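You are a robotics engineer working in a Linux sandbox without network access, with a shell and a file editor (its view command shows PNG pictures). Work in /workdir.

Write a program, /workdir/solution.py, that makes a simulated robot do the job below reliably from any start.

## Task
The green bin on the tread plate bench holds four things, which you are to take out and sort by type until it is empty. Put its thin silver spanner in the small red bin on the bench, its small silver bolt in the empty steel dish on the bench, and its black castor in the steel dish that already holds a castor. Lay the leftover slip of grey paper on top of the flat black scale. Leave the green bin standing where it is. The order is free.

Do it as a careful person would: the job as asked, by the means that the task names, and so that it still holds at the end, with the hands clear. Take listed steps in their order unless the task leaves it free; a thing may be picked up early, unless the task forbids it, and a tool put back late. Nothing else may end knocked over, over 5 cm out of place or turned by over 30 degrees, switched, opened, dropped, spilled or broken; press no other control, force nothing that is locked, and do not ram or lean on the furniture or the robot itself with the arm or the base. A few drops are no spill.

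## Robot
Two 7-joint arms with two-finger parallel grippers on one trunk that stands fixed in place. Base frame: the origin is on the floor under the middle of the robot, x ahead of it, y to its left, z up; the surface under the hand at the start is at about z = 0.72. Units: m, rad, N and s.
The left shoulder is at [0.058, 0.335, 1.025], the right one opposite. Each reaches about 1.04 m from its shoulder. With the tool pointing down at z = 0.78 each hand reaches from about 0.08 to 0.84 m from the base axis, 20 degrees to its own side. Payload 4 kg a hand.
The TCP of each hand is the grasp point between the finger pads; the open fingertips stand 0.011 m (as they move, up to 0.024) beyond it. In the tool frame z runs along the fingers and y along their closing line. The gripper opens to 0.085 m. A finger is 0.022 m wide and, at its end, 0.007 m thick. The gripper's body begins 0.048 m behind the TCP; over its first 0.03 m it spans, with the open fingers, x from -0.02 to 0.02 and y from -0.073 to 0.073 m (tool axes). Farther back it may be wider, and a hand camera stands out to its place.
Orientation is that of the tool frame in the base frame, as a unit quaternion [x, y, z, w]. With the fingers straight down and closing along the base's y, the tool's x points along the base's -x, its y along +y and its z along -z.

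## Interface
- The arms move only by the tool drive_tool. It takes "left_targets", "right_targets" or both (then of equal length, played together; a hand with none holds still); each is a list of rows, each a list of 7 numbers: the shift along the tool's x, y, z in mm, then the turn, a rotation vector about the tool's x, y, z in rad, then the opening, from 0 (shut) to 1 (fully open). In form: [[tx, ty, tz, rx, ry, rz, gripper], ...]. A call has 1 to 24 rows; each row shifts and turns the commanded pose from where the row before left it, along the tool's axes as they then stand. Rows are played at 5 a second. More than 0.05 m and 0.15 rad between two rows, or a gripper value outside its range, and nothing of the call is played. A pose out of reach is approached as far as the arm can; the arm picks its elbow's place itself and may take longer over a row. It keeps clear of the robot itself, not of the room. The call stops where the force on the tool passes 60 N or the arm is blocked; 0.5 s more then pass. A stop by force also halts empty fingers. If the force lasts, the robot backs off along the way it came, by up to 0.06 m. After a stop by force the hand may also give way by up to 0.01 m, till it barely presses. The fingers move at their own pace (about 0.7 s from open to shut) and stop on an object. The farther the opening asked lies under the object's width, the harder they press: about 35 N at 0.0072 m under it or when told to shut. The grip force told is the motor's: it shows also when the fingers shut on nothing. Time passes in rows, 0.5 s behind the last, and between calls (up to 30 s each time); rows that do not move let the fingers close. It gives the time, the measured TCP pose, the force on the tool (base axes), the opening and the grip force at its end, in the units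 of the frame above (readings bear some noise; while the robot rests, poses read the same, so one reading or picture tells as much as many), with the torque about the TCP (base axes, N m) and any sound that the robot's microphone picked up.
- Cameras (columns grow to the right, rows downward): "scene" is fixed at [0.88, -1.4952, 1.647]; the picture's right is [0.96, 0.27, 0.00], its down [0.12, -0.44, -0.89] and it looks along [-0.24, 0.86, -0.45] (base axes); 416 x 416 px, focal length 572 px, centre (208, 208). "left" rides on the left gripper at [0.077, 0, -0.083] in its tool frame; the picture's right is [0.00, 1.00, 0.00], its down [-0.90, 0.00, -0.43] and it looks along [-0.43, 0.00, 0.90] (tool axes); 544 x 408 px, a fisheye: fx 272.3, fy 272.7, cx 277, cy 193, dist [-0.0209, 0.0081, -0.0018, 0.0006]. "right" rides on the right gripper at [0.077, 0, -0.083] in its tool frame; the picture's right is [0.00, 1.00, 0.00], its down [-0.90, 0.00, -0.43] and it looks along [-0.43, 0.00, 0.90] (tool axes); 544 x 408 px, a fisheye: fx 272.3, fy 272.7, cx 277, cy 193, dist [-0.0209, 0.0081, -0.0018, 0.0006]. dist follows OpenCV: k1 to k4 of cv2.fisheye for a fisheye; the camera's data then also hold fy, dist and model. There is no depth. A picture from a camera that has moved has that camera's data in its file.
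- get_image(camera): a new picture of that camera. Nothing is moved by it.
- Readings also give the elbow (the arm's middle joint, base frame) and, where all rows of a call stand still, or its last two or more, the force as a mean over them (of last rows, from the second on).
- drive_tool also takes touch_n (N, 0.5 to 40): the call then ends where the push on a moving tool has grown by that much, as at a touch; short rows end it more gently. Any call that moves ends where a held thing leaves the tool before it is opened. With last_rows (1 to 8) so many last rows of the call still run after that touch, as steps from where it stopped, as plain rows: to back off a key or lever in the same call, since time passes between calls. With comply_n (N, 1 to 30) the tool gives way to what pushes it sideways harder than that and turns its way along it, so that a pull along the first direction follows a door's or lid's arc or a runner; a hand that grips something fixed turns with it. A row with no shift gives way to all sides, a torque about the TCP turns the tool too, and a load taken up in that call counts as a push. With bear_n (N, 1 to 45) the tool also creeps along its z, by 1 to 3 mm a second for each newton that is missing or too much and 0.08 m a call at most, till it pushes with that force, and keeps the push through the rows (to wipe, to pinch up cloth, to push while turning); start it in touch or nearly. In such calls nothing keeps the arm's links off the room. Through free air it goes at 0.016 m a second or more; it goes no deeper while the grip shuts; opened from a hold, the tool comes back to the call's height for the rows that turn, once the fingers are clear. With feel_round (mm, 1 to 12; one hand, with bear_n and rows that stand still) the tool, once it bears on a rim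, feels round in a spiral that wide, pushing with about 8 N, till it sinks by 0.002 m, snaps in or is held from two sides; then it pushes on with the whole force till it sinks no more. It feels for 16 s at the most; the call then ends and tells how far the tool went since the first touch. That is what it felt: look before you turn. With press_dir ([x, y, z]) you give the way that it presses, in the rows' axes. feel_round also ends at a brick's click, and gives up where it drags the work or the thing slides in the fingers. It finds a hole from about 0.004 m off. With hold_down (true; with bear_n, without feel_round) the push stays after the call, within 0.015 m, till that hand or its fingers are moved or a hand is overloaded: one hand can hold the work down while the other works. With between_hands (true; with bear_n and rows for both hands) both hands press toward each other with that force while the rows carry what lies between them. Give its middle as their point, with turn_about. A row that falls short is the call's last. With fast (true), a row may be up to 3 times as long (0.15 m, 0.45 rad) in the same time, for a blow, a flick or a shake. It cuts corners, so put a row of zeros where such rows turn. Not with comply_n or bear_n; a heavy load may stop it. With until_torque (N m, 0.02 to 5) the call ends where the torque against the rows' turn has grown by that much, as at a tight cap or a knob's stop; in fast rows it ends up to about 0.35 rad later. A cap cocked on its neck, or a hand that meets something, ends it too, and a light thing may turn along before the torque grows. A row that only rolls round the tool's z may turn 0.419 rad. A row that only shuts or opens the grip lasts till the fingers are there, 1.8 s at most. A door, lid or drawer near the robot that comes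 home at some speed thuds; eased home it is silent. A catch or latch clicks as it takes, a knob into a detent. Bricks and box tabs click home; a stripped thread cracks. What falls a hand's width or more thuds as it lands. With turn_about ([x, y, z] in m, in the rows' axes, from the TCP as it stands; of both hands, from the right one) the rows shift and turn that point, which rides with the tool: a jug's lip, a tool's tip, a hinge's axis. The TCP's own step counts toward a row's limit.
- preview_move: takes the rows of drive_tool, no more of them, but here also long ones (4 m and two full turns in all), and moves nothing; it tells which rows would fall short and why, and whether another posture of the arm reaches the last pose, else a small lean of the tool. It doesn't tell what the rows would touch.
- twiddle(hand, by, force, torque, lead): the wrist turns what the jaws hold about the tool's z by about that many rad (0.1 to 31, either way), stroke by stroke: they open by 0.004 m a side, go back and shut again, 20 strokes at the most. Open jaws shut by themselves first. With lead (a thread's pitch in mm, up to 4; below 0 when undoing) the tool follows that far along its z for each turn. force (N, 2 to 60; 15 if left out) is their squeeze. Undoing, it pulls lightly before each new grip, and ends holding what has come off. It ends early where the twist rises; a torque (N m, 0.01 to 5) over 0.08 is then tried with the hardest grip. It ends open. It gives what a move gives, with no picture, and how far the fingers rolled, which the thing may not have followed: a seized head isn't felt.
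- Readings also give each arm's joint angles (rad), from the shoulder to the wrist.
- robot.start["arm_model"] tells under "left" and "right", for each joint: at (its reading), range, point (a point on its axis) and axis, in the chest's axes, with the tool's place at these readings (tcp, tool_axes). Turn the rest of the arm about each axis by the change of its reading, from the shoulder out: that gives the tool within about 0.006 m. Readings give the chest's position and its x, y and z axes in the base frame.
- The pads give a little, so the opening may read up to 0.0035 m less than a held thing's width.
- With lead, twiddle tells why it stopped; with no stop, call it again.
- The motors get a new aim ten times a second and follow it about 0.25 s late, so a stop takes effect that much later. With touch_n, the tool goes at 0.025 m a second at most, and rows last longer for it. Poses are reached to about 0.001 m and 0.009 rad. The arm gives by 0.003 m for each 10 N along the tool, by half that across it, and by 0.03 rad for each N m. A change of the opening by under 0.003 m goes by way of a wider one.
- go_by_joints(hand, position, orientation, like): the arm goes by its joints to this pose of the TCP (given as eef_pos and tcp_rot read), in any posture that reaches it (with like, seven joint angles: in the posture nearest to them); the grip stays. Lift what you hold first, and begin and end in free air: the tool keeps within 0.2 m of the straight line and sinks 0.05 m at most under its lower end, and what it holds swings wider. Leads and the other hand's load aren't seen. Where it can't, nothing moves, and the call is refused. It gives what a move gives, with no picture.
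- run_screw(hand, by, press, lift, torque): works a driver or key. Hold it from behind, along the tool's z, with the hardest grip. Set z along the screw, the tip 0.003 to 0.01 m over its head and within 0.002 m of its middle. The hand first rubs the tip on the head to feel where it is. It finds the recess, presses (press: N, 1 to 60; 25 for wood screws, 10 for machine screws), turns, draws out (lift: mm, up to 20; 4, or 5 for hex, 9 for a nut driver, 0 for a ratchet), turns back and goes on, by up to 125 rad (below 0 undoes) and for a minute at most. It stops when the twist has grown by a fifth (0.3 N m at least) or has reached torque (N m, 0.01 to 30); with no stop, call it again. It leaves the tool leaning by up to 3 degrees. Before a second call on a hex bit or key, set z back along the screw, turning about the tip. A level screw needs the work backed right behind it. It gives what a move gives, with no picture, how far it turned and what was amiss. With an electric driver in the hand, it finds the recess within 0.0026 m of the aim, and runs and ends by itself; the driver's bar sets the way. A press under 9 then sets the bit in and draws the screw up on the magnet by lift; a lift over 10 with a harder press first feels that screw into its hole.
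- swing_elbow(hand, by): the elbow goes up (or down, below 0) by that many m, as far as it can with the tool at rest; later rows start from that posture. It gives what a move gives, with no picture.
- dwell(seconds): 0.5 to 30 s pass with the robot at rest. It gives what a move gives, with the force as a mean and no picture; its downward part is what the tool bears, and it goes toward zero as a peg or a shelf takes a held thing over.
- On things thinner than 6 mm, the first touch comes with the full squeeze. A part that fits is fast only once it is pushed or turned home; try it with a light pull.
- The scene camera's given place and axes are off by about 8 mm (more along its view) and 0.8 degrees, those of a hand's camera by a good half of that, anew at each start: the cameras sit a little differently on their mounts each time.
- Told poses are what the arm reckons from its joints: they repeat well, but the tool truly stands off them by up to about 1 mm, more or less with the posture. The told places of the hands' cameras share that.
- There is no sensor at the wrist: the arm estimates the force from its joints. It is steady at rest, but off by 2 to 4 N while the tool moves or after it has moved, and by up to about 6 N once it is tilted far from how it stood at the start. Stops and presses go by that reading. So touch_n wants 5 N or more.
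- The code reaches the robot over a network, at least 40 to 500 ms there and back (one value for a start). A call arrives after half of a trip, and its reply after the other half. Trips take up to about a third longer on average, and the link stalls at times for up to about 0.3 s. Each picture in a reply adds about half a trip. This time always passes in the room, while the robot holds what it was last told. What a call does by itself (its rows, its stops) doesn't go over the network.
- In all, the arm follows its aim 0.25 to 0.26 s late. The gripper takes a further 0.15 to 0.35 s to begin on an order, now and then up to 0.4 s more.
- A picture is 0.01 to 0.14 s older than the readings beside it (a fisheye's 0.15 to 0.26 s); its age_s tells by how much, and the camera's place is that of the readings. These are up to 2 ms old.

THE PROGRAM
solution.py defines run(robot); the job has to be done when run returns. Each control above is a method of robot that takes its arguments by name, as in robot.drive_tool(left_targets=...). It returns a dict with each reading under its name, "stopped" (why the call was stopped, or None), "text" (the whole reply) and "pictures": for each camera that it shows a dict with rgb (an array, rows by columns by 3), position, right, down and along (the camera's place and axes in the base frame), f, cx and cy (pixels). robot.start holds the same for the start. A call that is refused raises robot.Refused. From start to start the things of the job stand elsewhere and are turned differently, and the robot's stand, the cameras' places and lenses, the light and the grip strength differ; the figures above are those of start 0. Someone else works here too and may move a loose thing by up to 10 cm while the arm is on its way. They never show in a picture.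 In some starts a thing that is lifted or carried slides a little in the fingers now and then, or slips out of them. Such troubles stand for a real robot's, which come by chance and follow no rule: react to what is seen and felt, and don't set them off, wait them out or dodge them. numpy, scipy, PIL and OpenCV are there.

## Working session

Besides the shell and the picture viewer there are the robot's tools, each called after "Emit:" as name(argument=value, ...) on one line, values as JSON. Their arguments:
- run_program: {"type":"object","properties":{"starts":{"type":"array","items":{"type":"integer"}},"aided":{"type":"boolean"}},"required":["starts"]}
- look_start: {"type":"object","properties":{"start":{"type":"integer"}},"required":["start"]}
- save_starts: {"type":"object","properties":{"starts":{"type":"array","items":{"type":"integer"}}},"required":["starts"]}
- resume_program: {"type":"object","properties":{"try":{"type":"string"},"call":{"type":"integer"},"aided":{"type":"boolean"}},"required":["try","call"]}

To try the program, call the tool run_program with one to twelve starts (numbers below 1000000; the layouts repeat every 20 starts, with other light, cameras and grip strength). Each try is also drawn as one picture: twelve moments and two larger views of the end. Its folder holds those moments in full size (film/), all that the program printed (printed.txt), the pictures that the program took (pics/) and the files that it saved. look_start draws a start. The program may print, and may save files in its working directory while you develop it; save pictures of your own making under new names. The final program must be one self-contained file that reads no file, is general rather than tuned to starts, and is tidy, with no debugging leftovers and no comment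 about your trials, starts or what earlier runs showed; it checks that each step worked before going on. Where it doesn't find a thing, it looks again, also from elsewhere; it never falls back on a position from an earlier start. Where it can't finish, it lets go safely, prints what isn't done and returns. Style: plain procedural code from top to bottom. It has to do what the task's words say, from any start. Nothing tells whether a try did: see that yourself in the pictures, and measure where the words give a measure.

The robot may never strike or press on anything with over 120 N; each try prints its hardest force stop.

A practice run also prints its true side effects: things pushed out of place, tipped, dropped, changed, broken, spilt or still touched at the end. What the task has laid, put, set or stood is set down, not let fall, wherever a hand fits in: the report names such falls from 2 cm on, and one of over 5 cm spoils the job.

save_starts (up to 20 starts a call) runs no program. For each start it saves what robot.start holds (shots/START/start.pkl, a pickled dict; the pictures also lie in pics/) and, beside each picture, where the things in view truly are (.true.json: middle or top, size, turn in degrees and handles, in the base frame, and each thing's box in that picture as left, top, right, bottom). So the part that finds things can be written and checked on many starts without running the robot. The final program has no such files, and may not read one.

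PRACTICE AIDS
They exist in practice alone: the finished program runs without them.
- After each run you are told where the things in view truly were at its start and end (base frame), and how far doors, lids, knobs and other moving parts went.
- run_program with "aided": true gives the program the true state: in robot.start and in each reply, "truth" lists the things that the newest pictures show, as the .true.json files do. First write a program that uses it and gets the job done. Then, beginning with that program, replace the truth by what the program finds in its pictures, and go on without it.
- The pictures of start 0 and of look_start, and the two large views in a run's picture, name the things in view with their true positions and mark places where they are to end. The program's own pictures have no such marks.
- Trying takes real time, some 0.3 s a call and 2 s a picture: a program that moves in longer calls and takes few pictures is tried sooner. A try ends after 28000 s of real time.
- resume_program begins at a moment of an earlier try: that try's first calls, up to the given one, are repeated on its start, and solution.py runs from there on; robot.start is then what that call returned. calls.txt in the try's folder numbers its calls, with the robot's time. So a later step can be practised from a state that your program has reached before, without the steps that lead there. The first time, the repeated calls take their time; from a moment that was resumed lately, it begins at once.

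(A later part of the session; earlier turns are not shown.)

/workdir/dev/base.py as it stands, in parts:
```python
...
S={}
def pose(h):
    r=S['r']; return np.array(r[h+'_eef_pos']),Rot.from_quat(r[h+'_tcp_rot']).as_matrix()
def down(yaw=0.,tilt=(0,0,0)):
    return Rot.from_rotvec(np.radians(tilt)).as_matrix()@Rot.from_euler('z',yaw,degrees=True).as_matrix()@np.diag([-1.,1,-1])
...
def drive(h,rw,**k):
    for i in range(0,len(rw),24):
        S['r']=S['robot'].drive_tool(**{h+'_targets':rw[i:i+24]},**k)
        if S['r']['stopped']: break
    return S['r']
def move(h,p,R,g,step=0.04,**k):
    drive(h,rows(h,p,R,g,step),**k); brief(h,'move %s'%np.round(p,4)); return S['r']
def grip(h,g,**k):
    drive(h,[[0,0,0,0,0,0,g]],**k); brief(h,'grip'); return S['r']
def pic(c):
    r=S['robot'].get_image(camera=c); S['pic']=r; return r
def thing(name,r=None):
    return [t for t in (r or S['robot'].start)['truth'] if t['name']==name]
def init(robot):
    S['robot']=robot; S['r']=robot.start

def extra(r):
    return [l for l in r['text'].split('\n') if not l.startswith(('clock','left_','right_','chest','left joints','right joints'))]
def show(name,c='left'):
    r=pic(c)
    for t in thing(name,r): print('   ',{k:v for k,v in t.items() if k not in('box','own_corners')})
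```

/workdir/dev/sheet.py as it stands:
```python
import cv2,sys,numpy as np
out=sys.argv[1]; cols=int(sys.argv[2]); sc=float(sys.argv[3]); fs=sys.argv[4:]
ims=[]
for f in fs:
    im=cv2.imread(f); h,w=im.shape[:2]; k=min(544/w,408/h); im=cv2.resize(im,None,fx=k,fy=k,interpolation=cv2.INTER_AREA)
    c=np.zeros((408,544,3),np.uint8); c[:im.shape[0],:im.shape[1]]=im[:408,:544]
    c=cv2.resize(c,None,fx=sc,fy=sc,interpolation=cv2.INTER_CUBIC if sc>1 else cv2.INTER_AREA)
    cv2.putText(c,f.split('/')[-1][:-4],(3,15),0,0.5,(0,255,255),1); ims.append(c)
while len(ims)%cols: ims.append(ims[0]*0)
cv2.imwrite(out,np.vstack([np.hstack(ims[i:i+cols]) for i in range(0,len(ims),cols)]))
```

Emit:
run_program(starts=[0], aided=true)

```text
start 0: the program ran to its end; ended at 29 s after 16 calls; force stops 0; side effects: packing slip is still touched; picture: runs/003_start0/film.png
truly, at the start (base frame, m): bare castor middle [0.476, 0.101, 0.726], turned -89.0 degrees; steel parts dish middle [0.75, 0.37, 0.741], turned -90.0 degrees; spanner middle [0.55, 0.075, 0.728], turned -90.0 degrees; small red spares bin middle [0.519, -0.36, 0.77], turned 93.0 degrees; castor bolt middle [0.485, 0.024, 0.728], turned -90.0 degrees; steel parts dish middle [0.514, -0.119, 0.741], turned 92.0 degrees; paper scrap middle [0.505, 0.19, 0.724], its own corners [[0.513, 0.26, 0.724], [0.439, 0.166, 0.724], [0.498, 0.12, 0.724], [0.572, 0.214, 0.724]], 100% lying open; kitchen scale middle [0.487, 0.492, 0.729], turned -84.0 degrees; bare castor wheel middle [0.476, 0.087, 0.765], turned to -0.5 degrees (shut 0.0, open 360.0); bare castor fork middle [0.476, 0.096, 0.746], turned to -1.3 degrees (shut 0.0, open 360.0); large green spares bin middle [0.505, 0.12, 0.79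], turned 0.0 degrees; kitchen scale tare button middle [0.407, 0.429, 0.739], slid to -0.0 (shut 0.0, open 0.002); bagged castor middle [0.71, 0.005, 0.745], turned -5.0 degrees; far brake castor wheel middle [0.747, 0.356, 0.775], turned to 0.1 degrees (shut 0.0, open 360.0); full polythene bag middle [0.714, -0.01, 0.74]
truly, at the end (base frame, m): bare castor middle [0.476, 0.101, 0.726], turned -90.0 degrees; steel parts dish middle [0.75, 0.37, 0.741], turned -90.0 degrees; spanner middle [0.55, 0.075, 0.728], turned -90.0 degrees; small red spares bin middle [0.519, -0.36, 0.77], turned 93.0 degrees; castor bolt middle [0.485, 0.024, 0.728], turned -90.0 degrees; steel parts dish middle [0.514, -0.119, 0.741], turned 92.0 degrees; paper scrap middle [0.507, 0.189, 0.92], its own corners [[0.497, 0.238, 0.906], [0.457, 0.186, 0.905], [0.515, 0.14, 0.905], [0.555, 0.191, 0.902]], 60% lying open; kitchen scale middle [0.487, 0.492, 0.729], turned -84.0 degrees; large green spares bin middle [0.505, 0.12, 0.79], turned 0.0 degrees; bare castor wheel middle [0.476, 0.087, 0.765], turned to -0.4 degrees (shut 0.0, open 360.0); bare castor fork middle [0.476, 0.096, 0.746], turned to -1.3 degrees (shut 0.0, open 360.0); castor wheel middle [0.72, 0.128, 0.736], turned to -0.1 degrees (shut 0.0, open 360.0); front left full polythene bag of the heap middle [0.73, 0.133, 0.741]; castor fork middle [0.728, 0.109, 0.74], turned to -1.6 degrees (shut 0.0, open 360.0); castor out of the front left bag of the heap middle [0.731, 0.09, 0.745], turned 176.0 degrees; kitchen scale tare button middle [0.407, 0.429, 0.739], slid to -0.0 (shut 0.0, open 0.002)
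truly, parts that move: bare castor wheel turns from 0 (shut) to 360 (open) degrees: -0.5 at the start, -0.5 to -0.4 on the way, -0.4 at the end; bare castor fork turns from 0 (shut) to 360 (open) degrees: -1.3 at the start, -1.3 to -1.3 on the way, -1.3 at the end; kitchen scale tare button slides from 0 (shut) to 2 (open) mm: -0 at the start, -0 to -0 on the way, -0 at the end; far brake castor wheel turns from 0 (shut) to 360 (open) degrees: 0.1 at the start, 0.1 to 0.1 on the way, 0.1 at the end; castor wheel turns from 0 (shut) to 360 (open) degrees: -0.4 at the start, -0.4 to -0.1 on the way, -0.1 at the end; castor fork turns from 0 (shut) to 360 (open) degrees: -1.5 at the start, -1.6 to -1.5 on the way, -1.6 at the end; tool drawer slides from 0 (shut) to 340 (open) mm: 0 at the start, 0 to 0 on the way, 0 at the end
0.0 stop None j [0.229, 0.522, -0.115, 1.663, 0.075, 0.955, 0.29] []
    {'name': 'paper scrap', 'centre': [0.505, 0.19, 0.724], 'corners': [[0.572, 0.214, 0.724], [0.513, 0.26, 0.724], [0.439, 0.166, 0.724], [0.498, 0.12, 0.724]], 'top_z': 0.725, 'lies_open': 1.0}
move [0.505 0.19  0.76 ] t=14.4 left [0.5045 0.1899 0.7601] z [-0.002  0.001 -1.   ] F [-0.2, 0.1, 0.9] gap 0.0424 gf 0.1 stop None j [0.244, 0.764, -0.089, 1.782, 0.11, 0.6, 0.265] []
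    {'name': 'paper scrap', 'centre': [0.505, 0.19, 0.724], 'corners': [[0.572, 0.214, 0.724], [0.513, 0.26, 0.724], [0.439, 0.166, 0.724], [0.498, 0.12, 0.724]], 'top_z': 0.725, 'lies_open': 1.0}
move [0.505 0.19  0.72 ] t=16.2 left [0.5047 0.1898 0.7473] z [-0.002  0.001 -1.   ] F [-0.4, 0.2, 1.7] gap 0.0424 gf 0.1 stop stopped in row 6 (left hand): the force on the tool changed by as much as was asked; the commanded pose now lies on the row's line, as far along as the tool got j [0.248, 0.791, -0.086, 1.785, 0.112, 0.571, 0.262] ["stopped in row 6 (left hand): the force on the tool changed by as much as was asked; the commanded pose now lies on the row's line, as far along as the tool got"]
    {'name': 'paper scrap', 'centre': [0.505, 0.19, 0.724], 'corners': [[0.572, 0.214, 0.724], [0.513, 0.26, 0.724], [0.439, 0.166, 0.724], [0.498, 0.12, 0.724]], 'top_z': 0.725, 'lies_open': 1.0}
pinch t=25.3 left [0.5068 0.1888 0.7498] z [ 0.006 -0.008 -1.   ] F [0.0, 0.4, 8.0] gap 0.0016 gf 8.3 stop None j [0.236, 0.785, -0.094, 1.785, 0.112, 0.567, 0.272] []
    {'name': 'paper scrap', 'centre': [0.507, 0.188, 0.728], 'corners': [[0.56, 0.195, 0.724], [0.501, 0.241, 0.726], [0.455, 0.182, 0.726], [0.513, 0.136, 0.724]], 'top_z': 0.746, 'lies_open': 0.69}
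move [0.5068 0.1888 0.7798] t=26.7 left [0.5053 0.189  0.7768] z [-0.005  0.004 -1.   ] F [0.3, 0.3, -0.4] gap 0.0016 gf 8.1 stop None j [0.244, 0.737, -0.093, 1.766, 0.106, 0.653, 0.262] []
    {'name': 'paper scrap', 'centre': [0.505, 0.189, 0.748], 'corners': [[0.554, 0.191, 0.729], [0.496, 0.239, 0.734], [0.456, 0.186, 0.732], [0.514, 0.14, 0.732]], 'top_z': 0.774, 'lies_open': 0.59}
move [0.5068 0.1888 0.9498] t=28.5 left [0.5066 0.1889 0.9488] z [-0.003  0.003 -1.   ] F [1.4, -0.5, -0.5] gap 0.0016 gf 8.1 stop None j [0.218, 0.473, -0.131, 1.571, 0.068, 1.107, 0.295] []
    {'name': 'paper scrap', 'centre': [0.507, 0.189, 0.92], 'corners': [[0.555, 0.191, 0.901], [0.497, 0.238, 0.906], [0.457, 0.186, 0.904], [0.516, 0.14, 0.904]], 'top_z': 0.946, 'lies_open': 0.6}
```

```bash
cd /workdir; ls runs/003_start0/pics/*.png | tr '\n' ' '; python3 dev/sheet.py dev/s.png 3 0.8 $(ls runs/003_start0/pics/*.png | grep -v 000_ | tail -6)
```

```text
runs/003_start0/pics/000_left.png runs/003_start0/pics/000_right.png runs/003_start0/pics/000_scene.png runs/003_start0/pics/006_left.png runs/003_start0/pics/009_left.png runs/003_start0/pics/011_left.png runs/003_start0/pics/014_left.png runs/003_start0/pics/016_left.png runs/003_start0/pics/018_left.png runs/003_start0/pics/019_scene.png 
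```

View /workdir/dev/s.png

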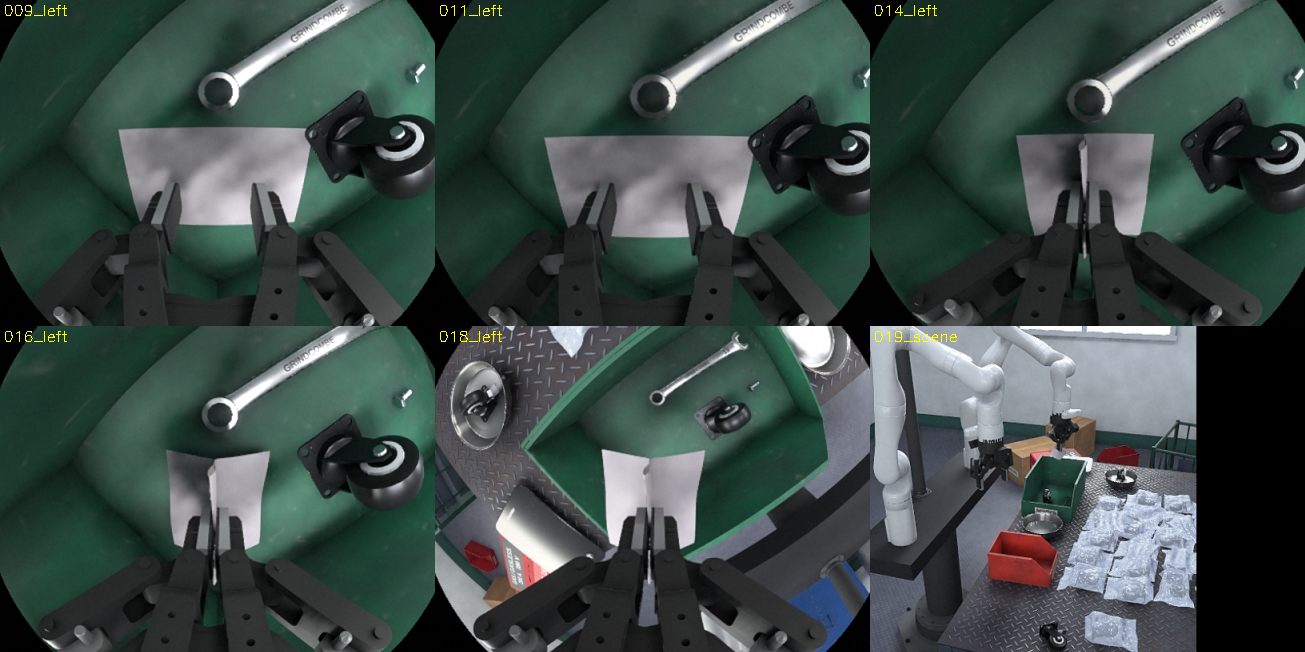

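```bash
cd /workdir; cat > dev/e3.py <<'E'
def run(robot):
    init(robot)
    R=down(142)
    move('left',[0.487,0.492,0.95],R,0); show('paper scrap')
    move('left',[0.487,0.492,0.79],R,0,step=0.02); show('paper scrap')
    move('left',[0.487,0.492,0.766],R,0,step=0.01,touch_n=5); show('paper scrap')
    drive('left',[[0,0,0,0,0,0,g] for g in np.linspace(0.05,0.6,8)]); show('paper scrap')
    move('left',[0.487,0.492,0.85],R,0.6,step=0.02); show('paper scrap')
    robot.dwell(seconds=3); show('paper scrap')
    move('left',[0.5,0.15,1.05],down(90),0)
    Rr=down(-90,(65,0,0))
    move('right',[0.5,-0.15,1.0],down(-90),1)
    move('right',[0.5,-0.06,1.0+0.13],Rr,1); pic('right')
    grip('left',0.15); pic('right')
    grip('left',0.5); pic('right')
    grip('left',1); pic('right')
    move('left',[0.5,0.15,1.05],down(180),0); pic('right')
    move('left',[0.5,0.15,1.05],down(270),0); pic('right')
E
cat dev/base.py dev/e3.py > solution.py
```

```text
(no output)
```

Emit:
resume_program(try="runs/003_start0", call=16, aided=true)

```text
start 0: the program ran to its end; ended at 61 s after 26 calls; force stops 0; side effects: none; picture: runs/004_start0/film.png
truly, at the start (base frame, m): bare castor middle [0.476, 0.101, 0.726], turned -89.0 degrees; steel parts dish middle [0.75, 0.37, 0.741], turned -90.0 degrees; spanner middle [0.55, 0.075, 0.728], turned -90.0 degrees; small red spares bin middle [0.519, -0.36, 0.77], turned 93.0 degrees; castor bolt middle [0.485, 0.024, 0.728], turned -90.0 degrees; steel parts dish middle [0.514, -0.119, 0.741], turned 92.0 degrees; paper scrap middle [0.505, 0.19, 0.724], its own corners [[0.513, 0.26, 0.724], [0.439, 0.166, 0.724], [0.498, 0.12, 0.724], [0.572, 0.214, 0.724]], 100% lying open; kitchen scale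 middle [0.487, 0.492, 0.729], turned -84.0 degrees; bare castor wheel middle [0.476, 0.087, 0.765], turned to -0.5 degrees (shut 0.0, open 360.0); bare castor fork middle [0.476, 0.096, 0.746], turned to -1.3 degrees (shut 0.0, open 360.0); large green spares bin middle [0.505, 0.12, 0.79], turned 0.0 degrees; kitchen scale tare button middle [0.407, 0.429, 0.739], slid to -0.0 (shut 0.0, open 0.002); bagged castor middle [0.71, 0.005, 0.745], turned -5.0 degrees; far brake castor wheel middle [0.747, 0.356, 0.775], turned to 0.1 degrees (shut 0.0, open 360.0); full polythene bag middle [0.714, -0.01, 0.74]
truly, at the end (base frame, m): bare castor middle [0.476, 0.101, 0.726], turned -90.0 degrees; steel parts dish middle [0.75, 0.37, 0.741], turned -90.0 degrees; spanner middle [0.55, 0.075, 0.728], turned -90.0 degrees; small red spares bin middle [0.519, -0.36, 0.77], turned 93.0 degrees; castor bolt middle [0.485, 0.024, 0.728], turned -90.0 degrees; steel parts dish middle [0.514, -0.119, 0.741], turned 92.0 degrees; paper scrap middle [0.488, 0.492, 0.743], its own corners [[0.487, 0.551, 0.745], [0.431, 0.48, 0.741], [0.49, 0.434, 0.741], [0.545, 0.504, 0.745]], 81% lying open; kitchen scale middle [0.487, 0.492, 0.729], turned -84.0 degrees; large green spares bin middle [0.505, 0.12, 0.79], turned 0.0 degrees; bare castor wheel middle [0.476, 0.087, 0.765], turned to -0.4 degrees (shut 0.0, open 360.0); bare castor fork middle [0.476, 0.096, 0.746], turned to -1.3 degrees (shut 0.0, open 360.0); front left full polythene bag of the heap middle [0.73, 0.133, 0.741]; castor out of the front left bag of the heap middle [0.731, 0.09, 0.745], turned 176.0 degrees; bagged castor middle [0.71, 0.005, 0.745], turned -5.0 degrees; full polythene bag middle [0.714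, -0.01, 0.74]; castor fork middle [0.713, -0.015, 0.74], turned to -1.2 degrees (shut 0.0, open 360.0)
truly, parts that move: bare castor wheel turns from 0 (shut) to 360 (open) degrees: -0.5 at the start, -0.5 to -0.4 on the way, -0.4 at the end; bare castor fork turns from 0 (shut) to 360 (open) degrees: -1.3 at the start, -1.3 to -1.3 on the way, -1.3 at the end; kitchen scale tare button slides from 0 (shut) to 2 (open) mm: -0 at the start, -0 to -0 on the way, -0 at the end; far brake castor wheel turns from 0 (shut) to 360 (open) degrees: 0.1 at the start, 0.1 to 0.1 on the way, 0.1 at the end; castor wheel turns from 0 (shut) to 360 (open) degrees: -0.4 at the start, -0.4 to -0.1 on the way, -0.1 at the end; castor fork turns from 0 (shut) to 360 (open) degrees: -1.5 at the start, -1.6 to -1.2 on the way, -1.2 at the end; tool drawer slides from 0 (shut) to 340 (open) mm: 0 at the start, 0 to 0 on the way, 0 at the end; far brake castor fork turns from 0 (shut) to 360 (open) degrees: -12.6 at the start, -12.6 to -12.6 on the way, -12.6 at the end
016 gf 8.7 stop None j [-0.391, 0.737, -0.038, 1.817, 0.049, 0.59, 0.986] []
    {'name': 'paper scrap', 'centre': [0.487, 0.492, 0.743], 'corners': [[0.54, 0.498, 0.738], [0.48, 0.544, 0.739], [0.435, 0.486, 0.738], [0.493, 0.439, 0.738]], 'top_z': 0.763, 'lies_open': 0.68}
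    {'name': 'paper scrap', 'centre': [0.488, 0.492, 0.743], 'corners': [[0.545, 0.504, 0.745], [0.487, 0.551, 0.745], [0.431, 0.48, 0.741], [0.49, 0.434, 0.741]], 'top_z': 0.759, 'lies_open': 0.81}
move [0.487 0.492 0.85 ] t=39.9 left [0.4865 0.4921 0.8496] z [ 0.001  0.002 -1.   ] F [1.2, 0.3, 0.1] gap 0.0508 gf 0.1 stop None j [-0.403, 0.579, -0.056, 1.759, 0.044, 0.803, 0.991] []
    {'name': 'paper scrap', 'centre': [0.488, 0.492, 0.743], 'corners': [[0.545, 0.504, 0.745], [0.487, 0.551, 0.745], [0.431, 0.48, 0.741], [0.49, 0.434, 0.741]], 'top_z': 0.759, 'lies_open': 0.81}
    {'name': 'paper scrap', 'centre': [0.488, 0.492, 0.743], 'corners': [[0.545, 0.504, 0.745], [0.487, 0.551, 0.745], [0.431, 0.48, 0.741], [0.49, 0.434, 0.741]], 'top_z': 0.759, 'lies_open': 0.81}
move [0.5  0.15 1.05] t=46.1 left [0.5008 0.1504 1.0515] z [ 0.006  0.    -1.   ] F [0.4, 0.6, -1.6] gap 0.0 gf 26.5 stop None j [0.147, 0.431, -0.38, 1.323, 0.159, 1.412, 1.051] []
move [ 0.5  -0.15  1.  ] t=48.4 right [ 0.4999 -0.1497  0.9992] z [-0.003 -0.    -1.   ] F [0.4, -0.5, 0.9] gap 0.0852 gf 0.1 stop None j [0.508, 0.435, 0.185, 1.457, -0.082, 1.26, 1.258] []
move [ 0.5  -0.06  1.13] t=50.9 right [ 0.4998 -0.0605  1.1309] z [ 0.003  0.905 -0.425] F [0.8, -2.4, -2.8] gap 0.0852 gf 0.1 stop None j [-0.051, 0.398, -0.033, 1.672, -1.161, 1.372, 2.039] []
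grip t=52.1 left [0.5006 0.1513 1.052 ] z [ 0.006 -0.003 -1.   ] F [0.1, -0.8, -1.2] gap 0.0127 gf 0.1 stop None j [0.143, 0.429, -0.38, 1.325, 0.157, 1.412, 1.051] []
grip t=53.4 left [0.5006 0.1513 1.052 ] z [ 0.006 -0.003 -1.   ] F [0.2, -0.7, -1.1] gap 0.0428 gf 0.1 stop None j [0.143, 0.429, -0.38, 1.325, 0.157, 1.412, 1.051] []
grip t=54.8 left [0.5006 0.1513 1.052 ] z [ 0.006 -0.003 -1.   ] F [0.1, -0.7, -1.0] gap 0.0852 gf 0.2 stop None j [0.143, 0.429, -0.38, 1.325, 0.157, 1.412, 1.051] []
move [0.5  0.15 1.05] t=58.0 left [0.4999 0.1499 1.0493] z [-0.002 -0.006 -1.   ] F [0.3, -1.3, 0.2] gap 0.0 gf 26.9 stop None j [0.347, 0.405, -0.054, 1.335, 0.016, 1.4, -0.398] []
move [0.5  0.15 1.05] t=61.2 left [0.4999 0.1497 1.0504] z [-0.001  0.001 -1.   ] F [-0.3, 0.2, -0.9] gap 0.0 gf 26.1 stop None j [0.559, 0.407, 0.267, 1.339, -0.105, 1.412, -1.869] []
```

```bash
cd /workdir; ls runs/004_start0/pics/*.png | sed 's/.*\///' | tr '\n' ' '; python3 dev/sheet.py dev/s.png 3 0.9 $(ls runs/004_start0/pics/*.png | tail -9)
```

```text
020_scene.png 022_left.png 024_left.png 027_left.png 029_left.png 032_left.png 034_left.png 039_right.png 042_right.png 044_right.png 046_right.png 049_right.png 051_right.png 
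```

View /workdir/dev/s.png

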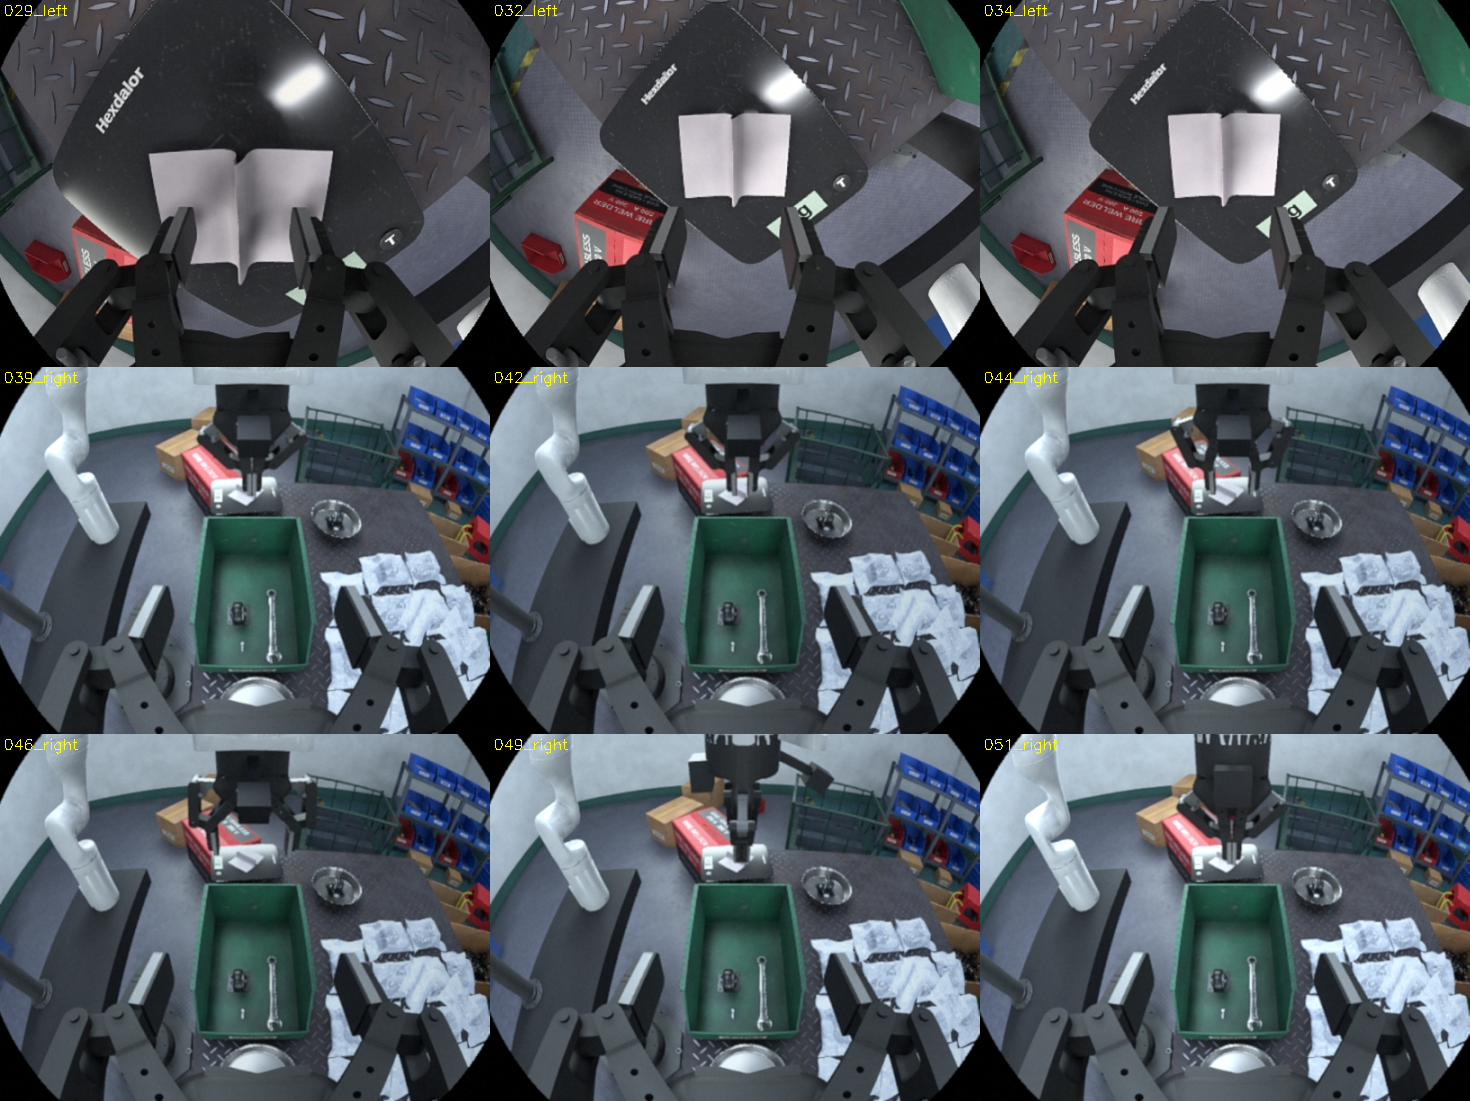

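```bash
cd /workdir; cat > dev/cam.py <<'E'
import numpy as np, cv2, json
def load(f):
    c=json.load(open(f[:-4]+'.json')); c={k:(np.array(v) if isinstance(v,list) else v) for k,v in c.items()}
    c['rgb']=cv2.imread(f)[...,::-1].copy(); return c
def project(c,P):
    d=np.asarray(P,float)-c['position']; x,y,z=d@c['right'],d@c['down'],d@c['along']
    if 'dist' not in c: return np.stack([c['cx']+c['f']*x/z,c['cy']+c['f']*y/z],-1)
    r=np.hypot(x,y)+1e-12; t=np.arctan2(r,z); k=c['dist']; t2=t*t
    td=t*(1+t2*(k[0]+t2*(k[1]+t2*(k[2]+t2*k[3]))))
    return np.stack([c['cx']+c['f']*td*x/r,c['cy']+c['fy']*td*y/r],-1)
def rect(c,o,u,v,w,h,res):
    a,b=np.meshgrid(np.arange(w)*res,np.arange(h)*res)
    P=np.array(o)+a[...,None]*np.array(u)+b[...,None]*np.array(v)
    m=project(c,P).astype(np.float32)
    return cv2.remap(c['rgb'],m[...,0],m[...,1],cv2.INTER_CUBIC)
E
python3 - <<'E'
import sys; sys.path.insert(0,'dev')
from cam import *
out=[]
for n in ('039','046','049'):
    c=load(f'runs/004_start0/pics/{n}_right.png')
    im=rect(c,[0.5-0.12,0.15,1.05+0.17],[1,0,0],[0,0,-1],600,525,0.0004)
    im=(255*(im/255.)**0.55).astype(np.uint8)
    for i in range(0,600,50):
        im[:,i]=(im[:,i]*0.6+np.array([100,100,0])).astype(np.uint8); cv2.putText(im,str(int(i*0.4-120)),(i+1,520),0,0.35,(255,0,0),1)
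    for j in range(25,525,50):
        im[j]=(im[j]*0.6+np.array([100,100,0])).astype(np.uint8); cv2.putText(im,str(int(170-j*0.4)),(1,j-2),0,0.35,(255,0,0),1)
    out.append(im)
cv2.imwrite('dev/s.png',np.hstack(out)[...,::-1])
E
```

```text
(no output)
```

View /workdir/dev/s.png

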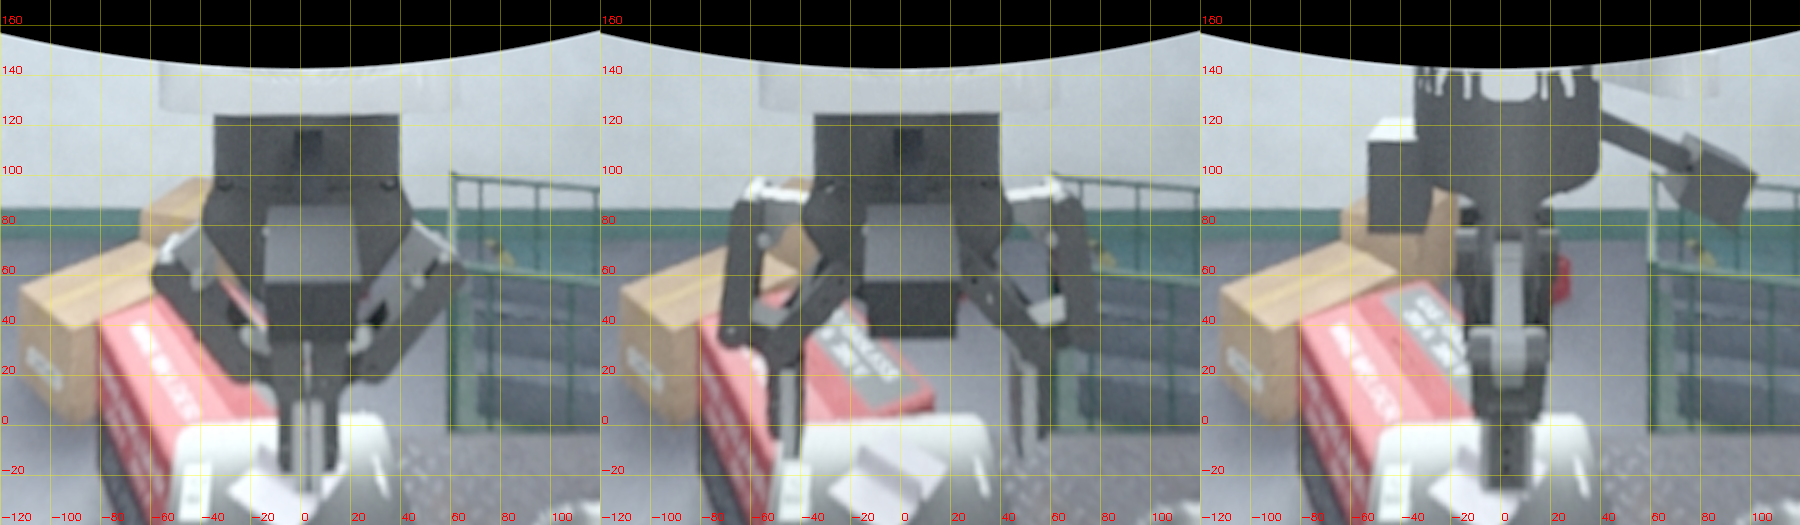

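```bash
cd /workdir
python3 - <<'E'
import pickle
d={tuple(pickle.load(open(f'/workdir/shots/{s}/start.pkl','rb'))['left_eef_pos'][:2]):s for s in range(20)}
open('/workdir/dev/base.py','a').write(f'''
STARTS={d!r}
def which(robot):
    p=robot.start['left_eef_pos']
    return STARTS[min(STARTS,key=lambda k:abs(k[0]-p[0])+abs(k[1]-p[1]))]
def brief(h,tag=''):
    r=S['r']; p,R=pose(h)
    print(tag,'t=%.1f'%r['clock'],p,'F',r[h+'_ft_force'],'gap',r[h+'_finger_gap'],'gf',r[h+'_gripper_force'],[e[:110] for e in extra(r)],flush=True)
def sp(c='left'):
    r=pic(c)
    for t in thing('paper scrap',r): print('    paper',t['centre'],'top',t['top_z'],'open',t['lies_open'],'cz',[c[2] for c in t['corners']])
''')
E
cat > dev/e4.py <<'E'
def run(robot):
    init(robot); s=which(robot)
    move('right',[0.42,-0.35,1.03],down(-30),1)
    p=np.array(thing('paper scrap')[0]['centre']); sc=np.array(thing('kitchen scale')[0]['centre'])
    R=down(142)
    g0,g1={0:(0.5,0),8:(0.5,0.11),13:(0.26,0)}[s]
    move('left',[p[0],p[1],0.90],R,g0)
    move('left',[p[0],p[1],0.76],R,g0,step=0.02)
    move('left',[p[0],p[1],0.72],R,g0,step=0.003,touch_n=6)
    drive('left',[[0,0,0,0,0,0,g0]]*2+[[0,0,0,0,0,0,g] for g in np.linspace(g0,g1,6)[1:]]+[[0,0,0,0,0,0,g1]]*2,bear_n=8); brief('left','pinch'); sp()
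    q,_=pose('left')
    move('left',q+[0,0,0.2],R,g1,step=0.03); sp()
    move('left',[sc[0],sc[1],0.95],R,g1); sp()
    move('left',[sc[0],sc[1],0.775],R,g1,step=0.02)
    if s==0:
        move('left',[sc[0],sc[1],0.75],R,g1,step=0.003,touch_n=5); sp()
        drive('left',[[0,0,0,0,0,0,g] for g in np.linspace(0,0.7,8)]+[[0,0,0,0,0,0,0.7]]*2,bear_n=5); brief('left','spread'); sp()
    else:
        move('left',[sc[0],sc[1],0.765],R,g1,step=0.005)
        grip('left',0.6); sp()
    move('left',[sc[0],sc[1],0.82],R,0.6,step=0.02); sp()
    grip('left',0)
    move('left',[sc[0],sc[1],0.79],R,0,step=0.02)
    move('left',[sc[0],sc[1],0.75],R,0,step=0.003,touch_n=6); sp()
    move('left',[sc[0],sc[1],0.82],R,0,step=0.02); sp()
E
cat dev/base.py dev/e4.py > solution.py
```

```text
(no output)
```

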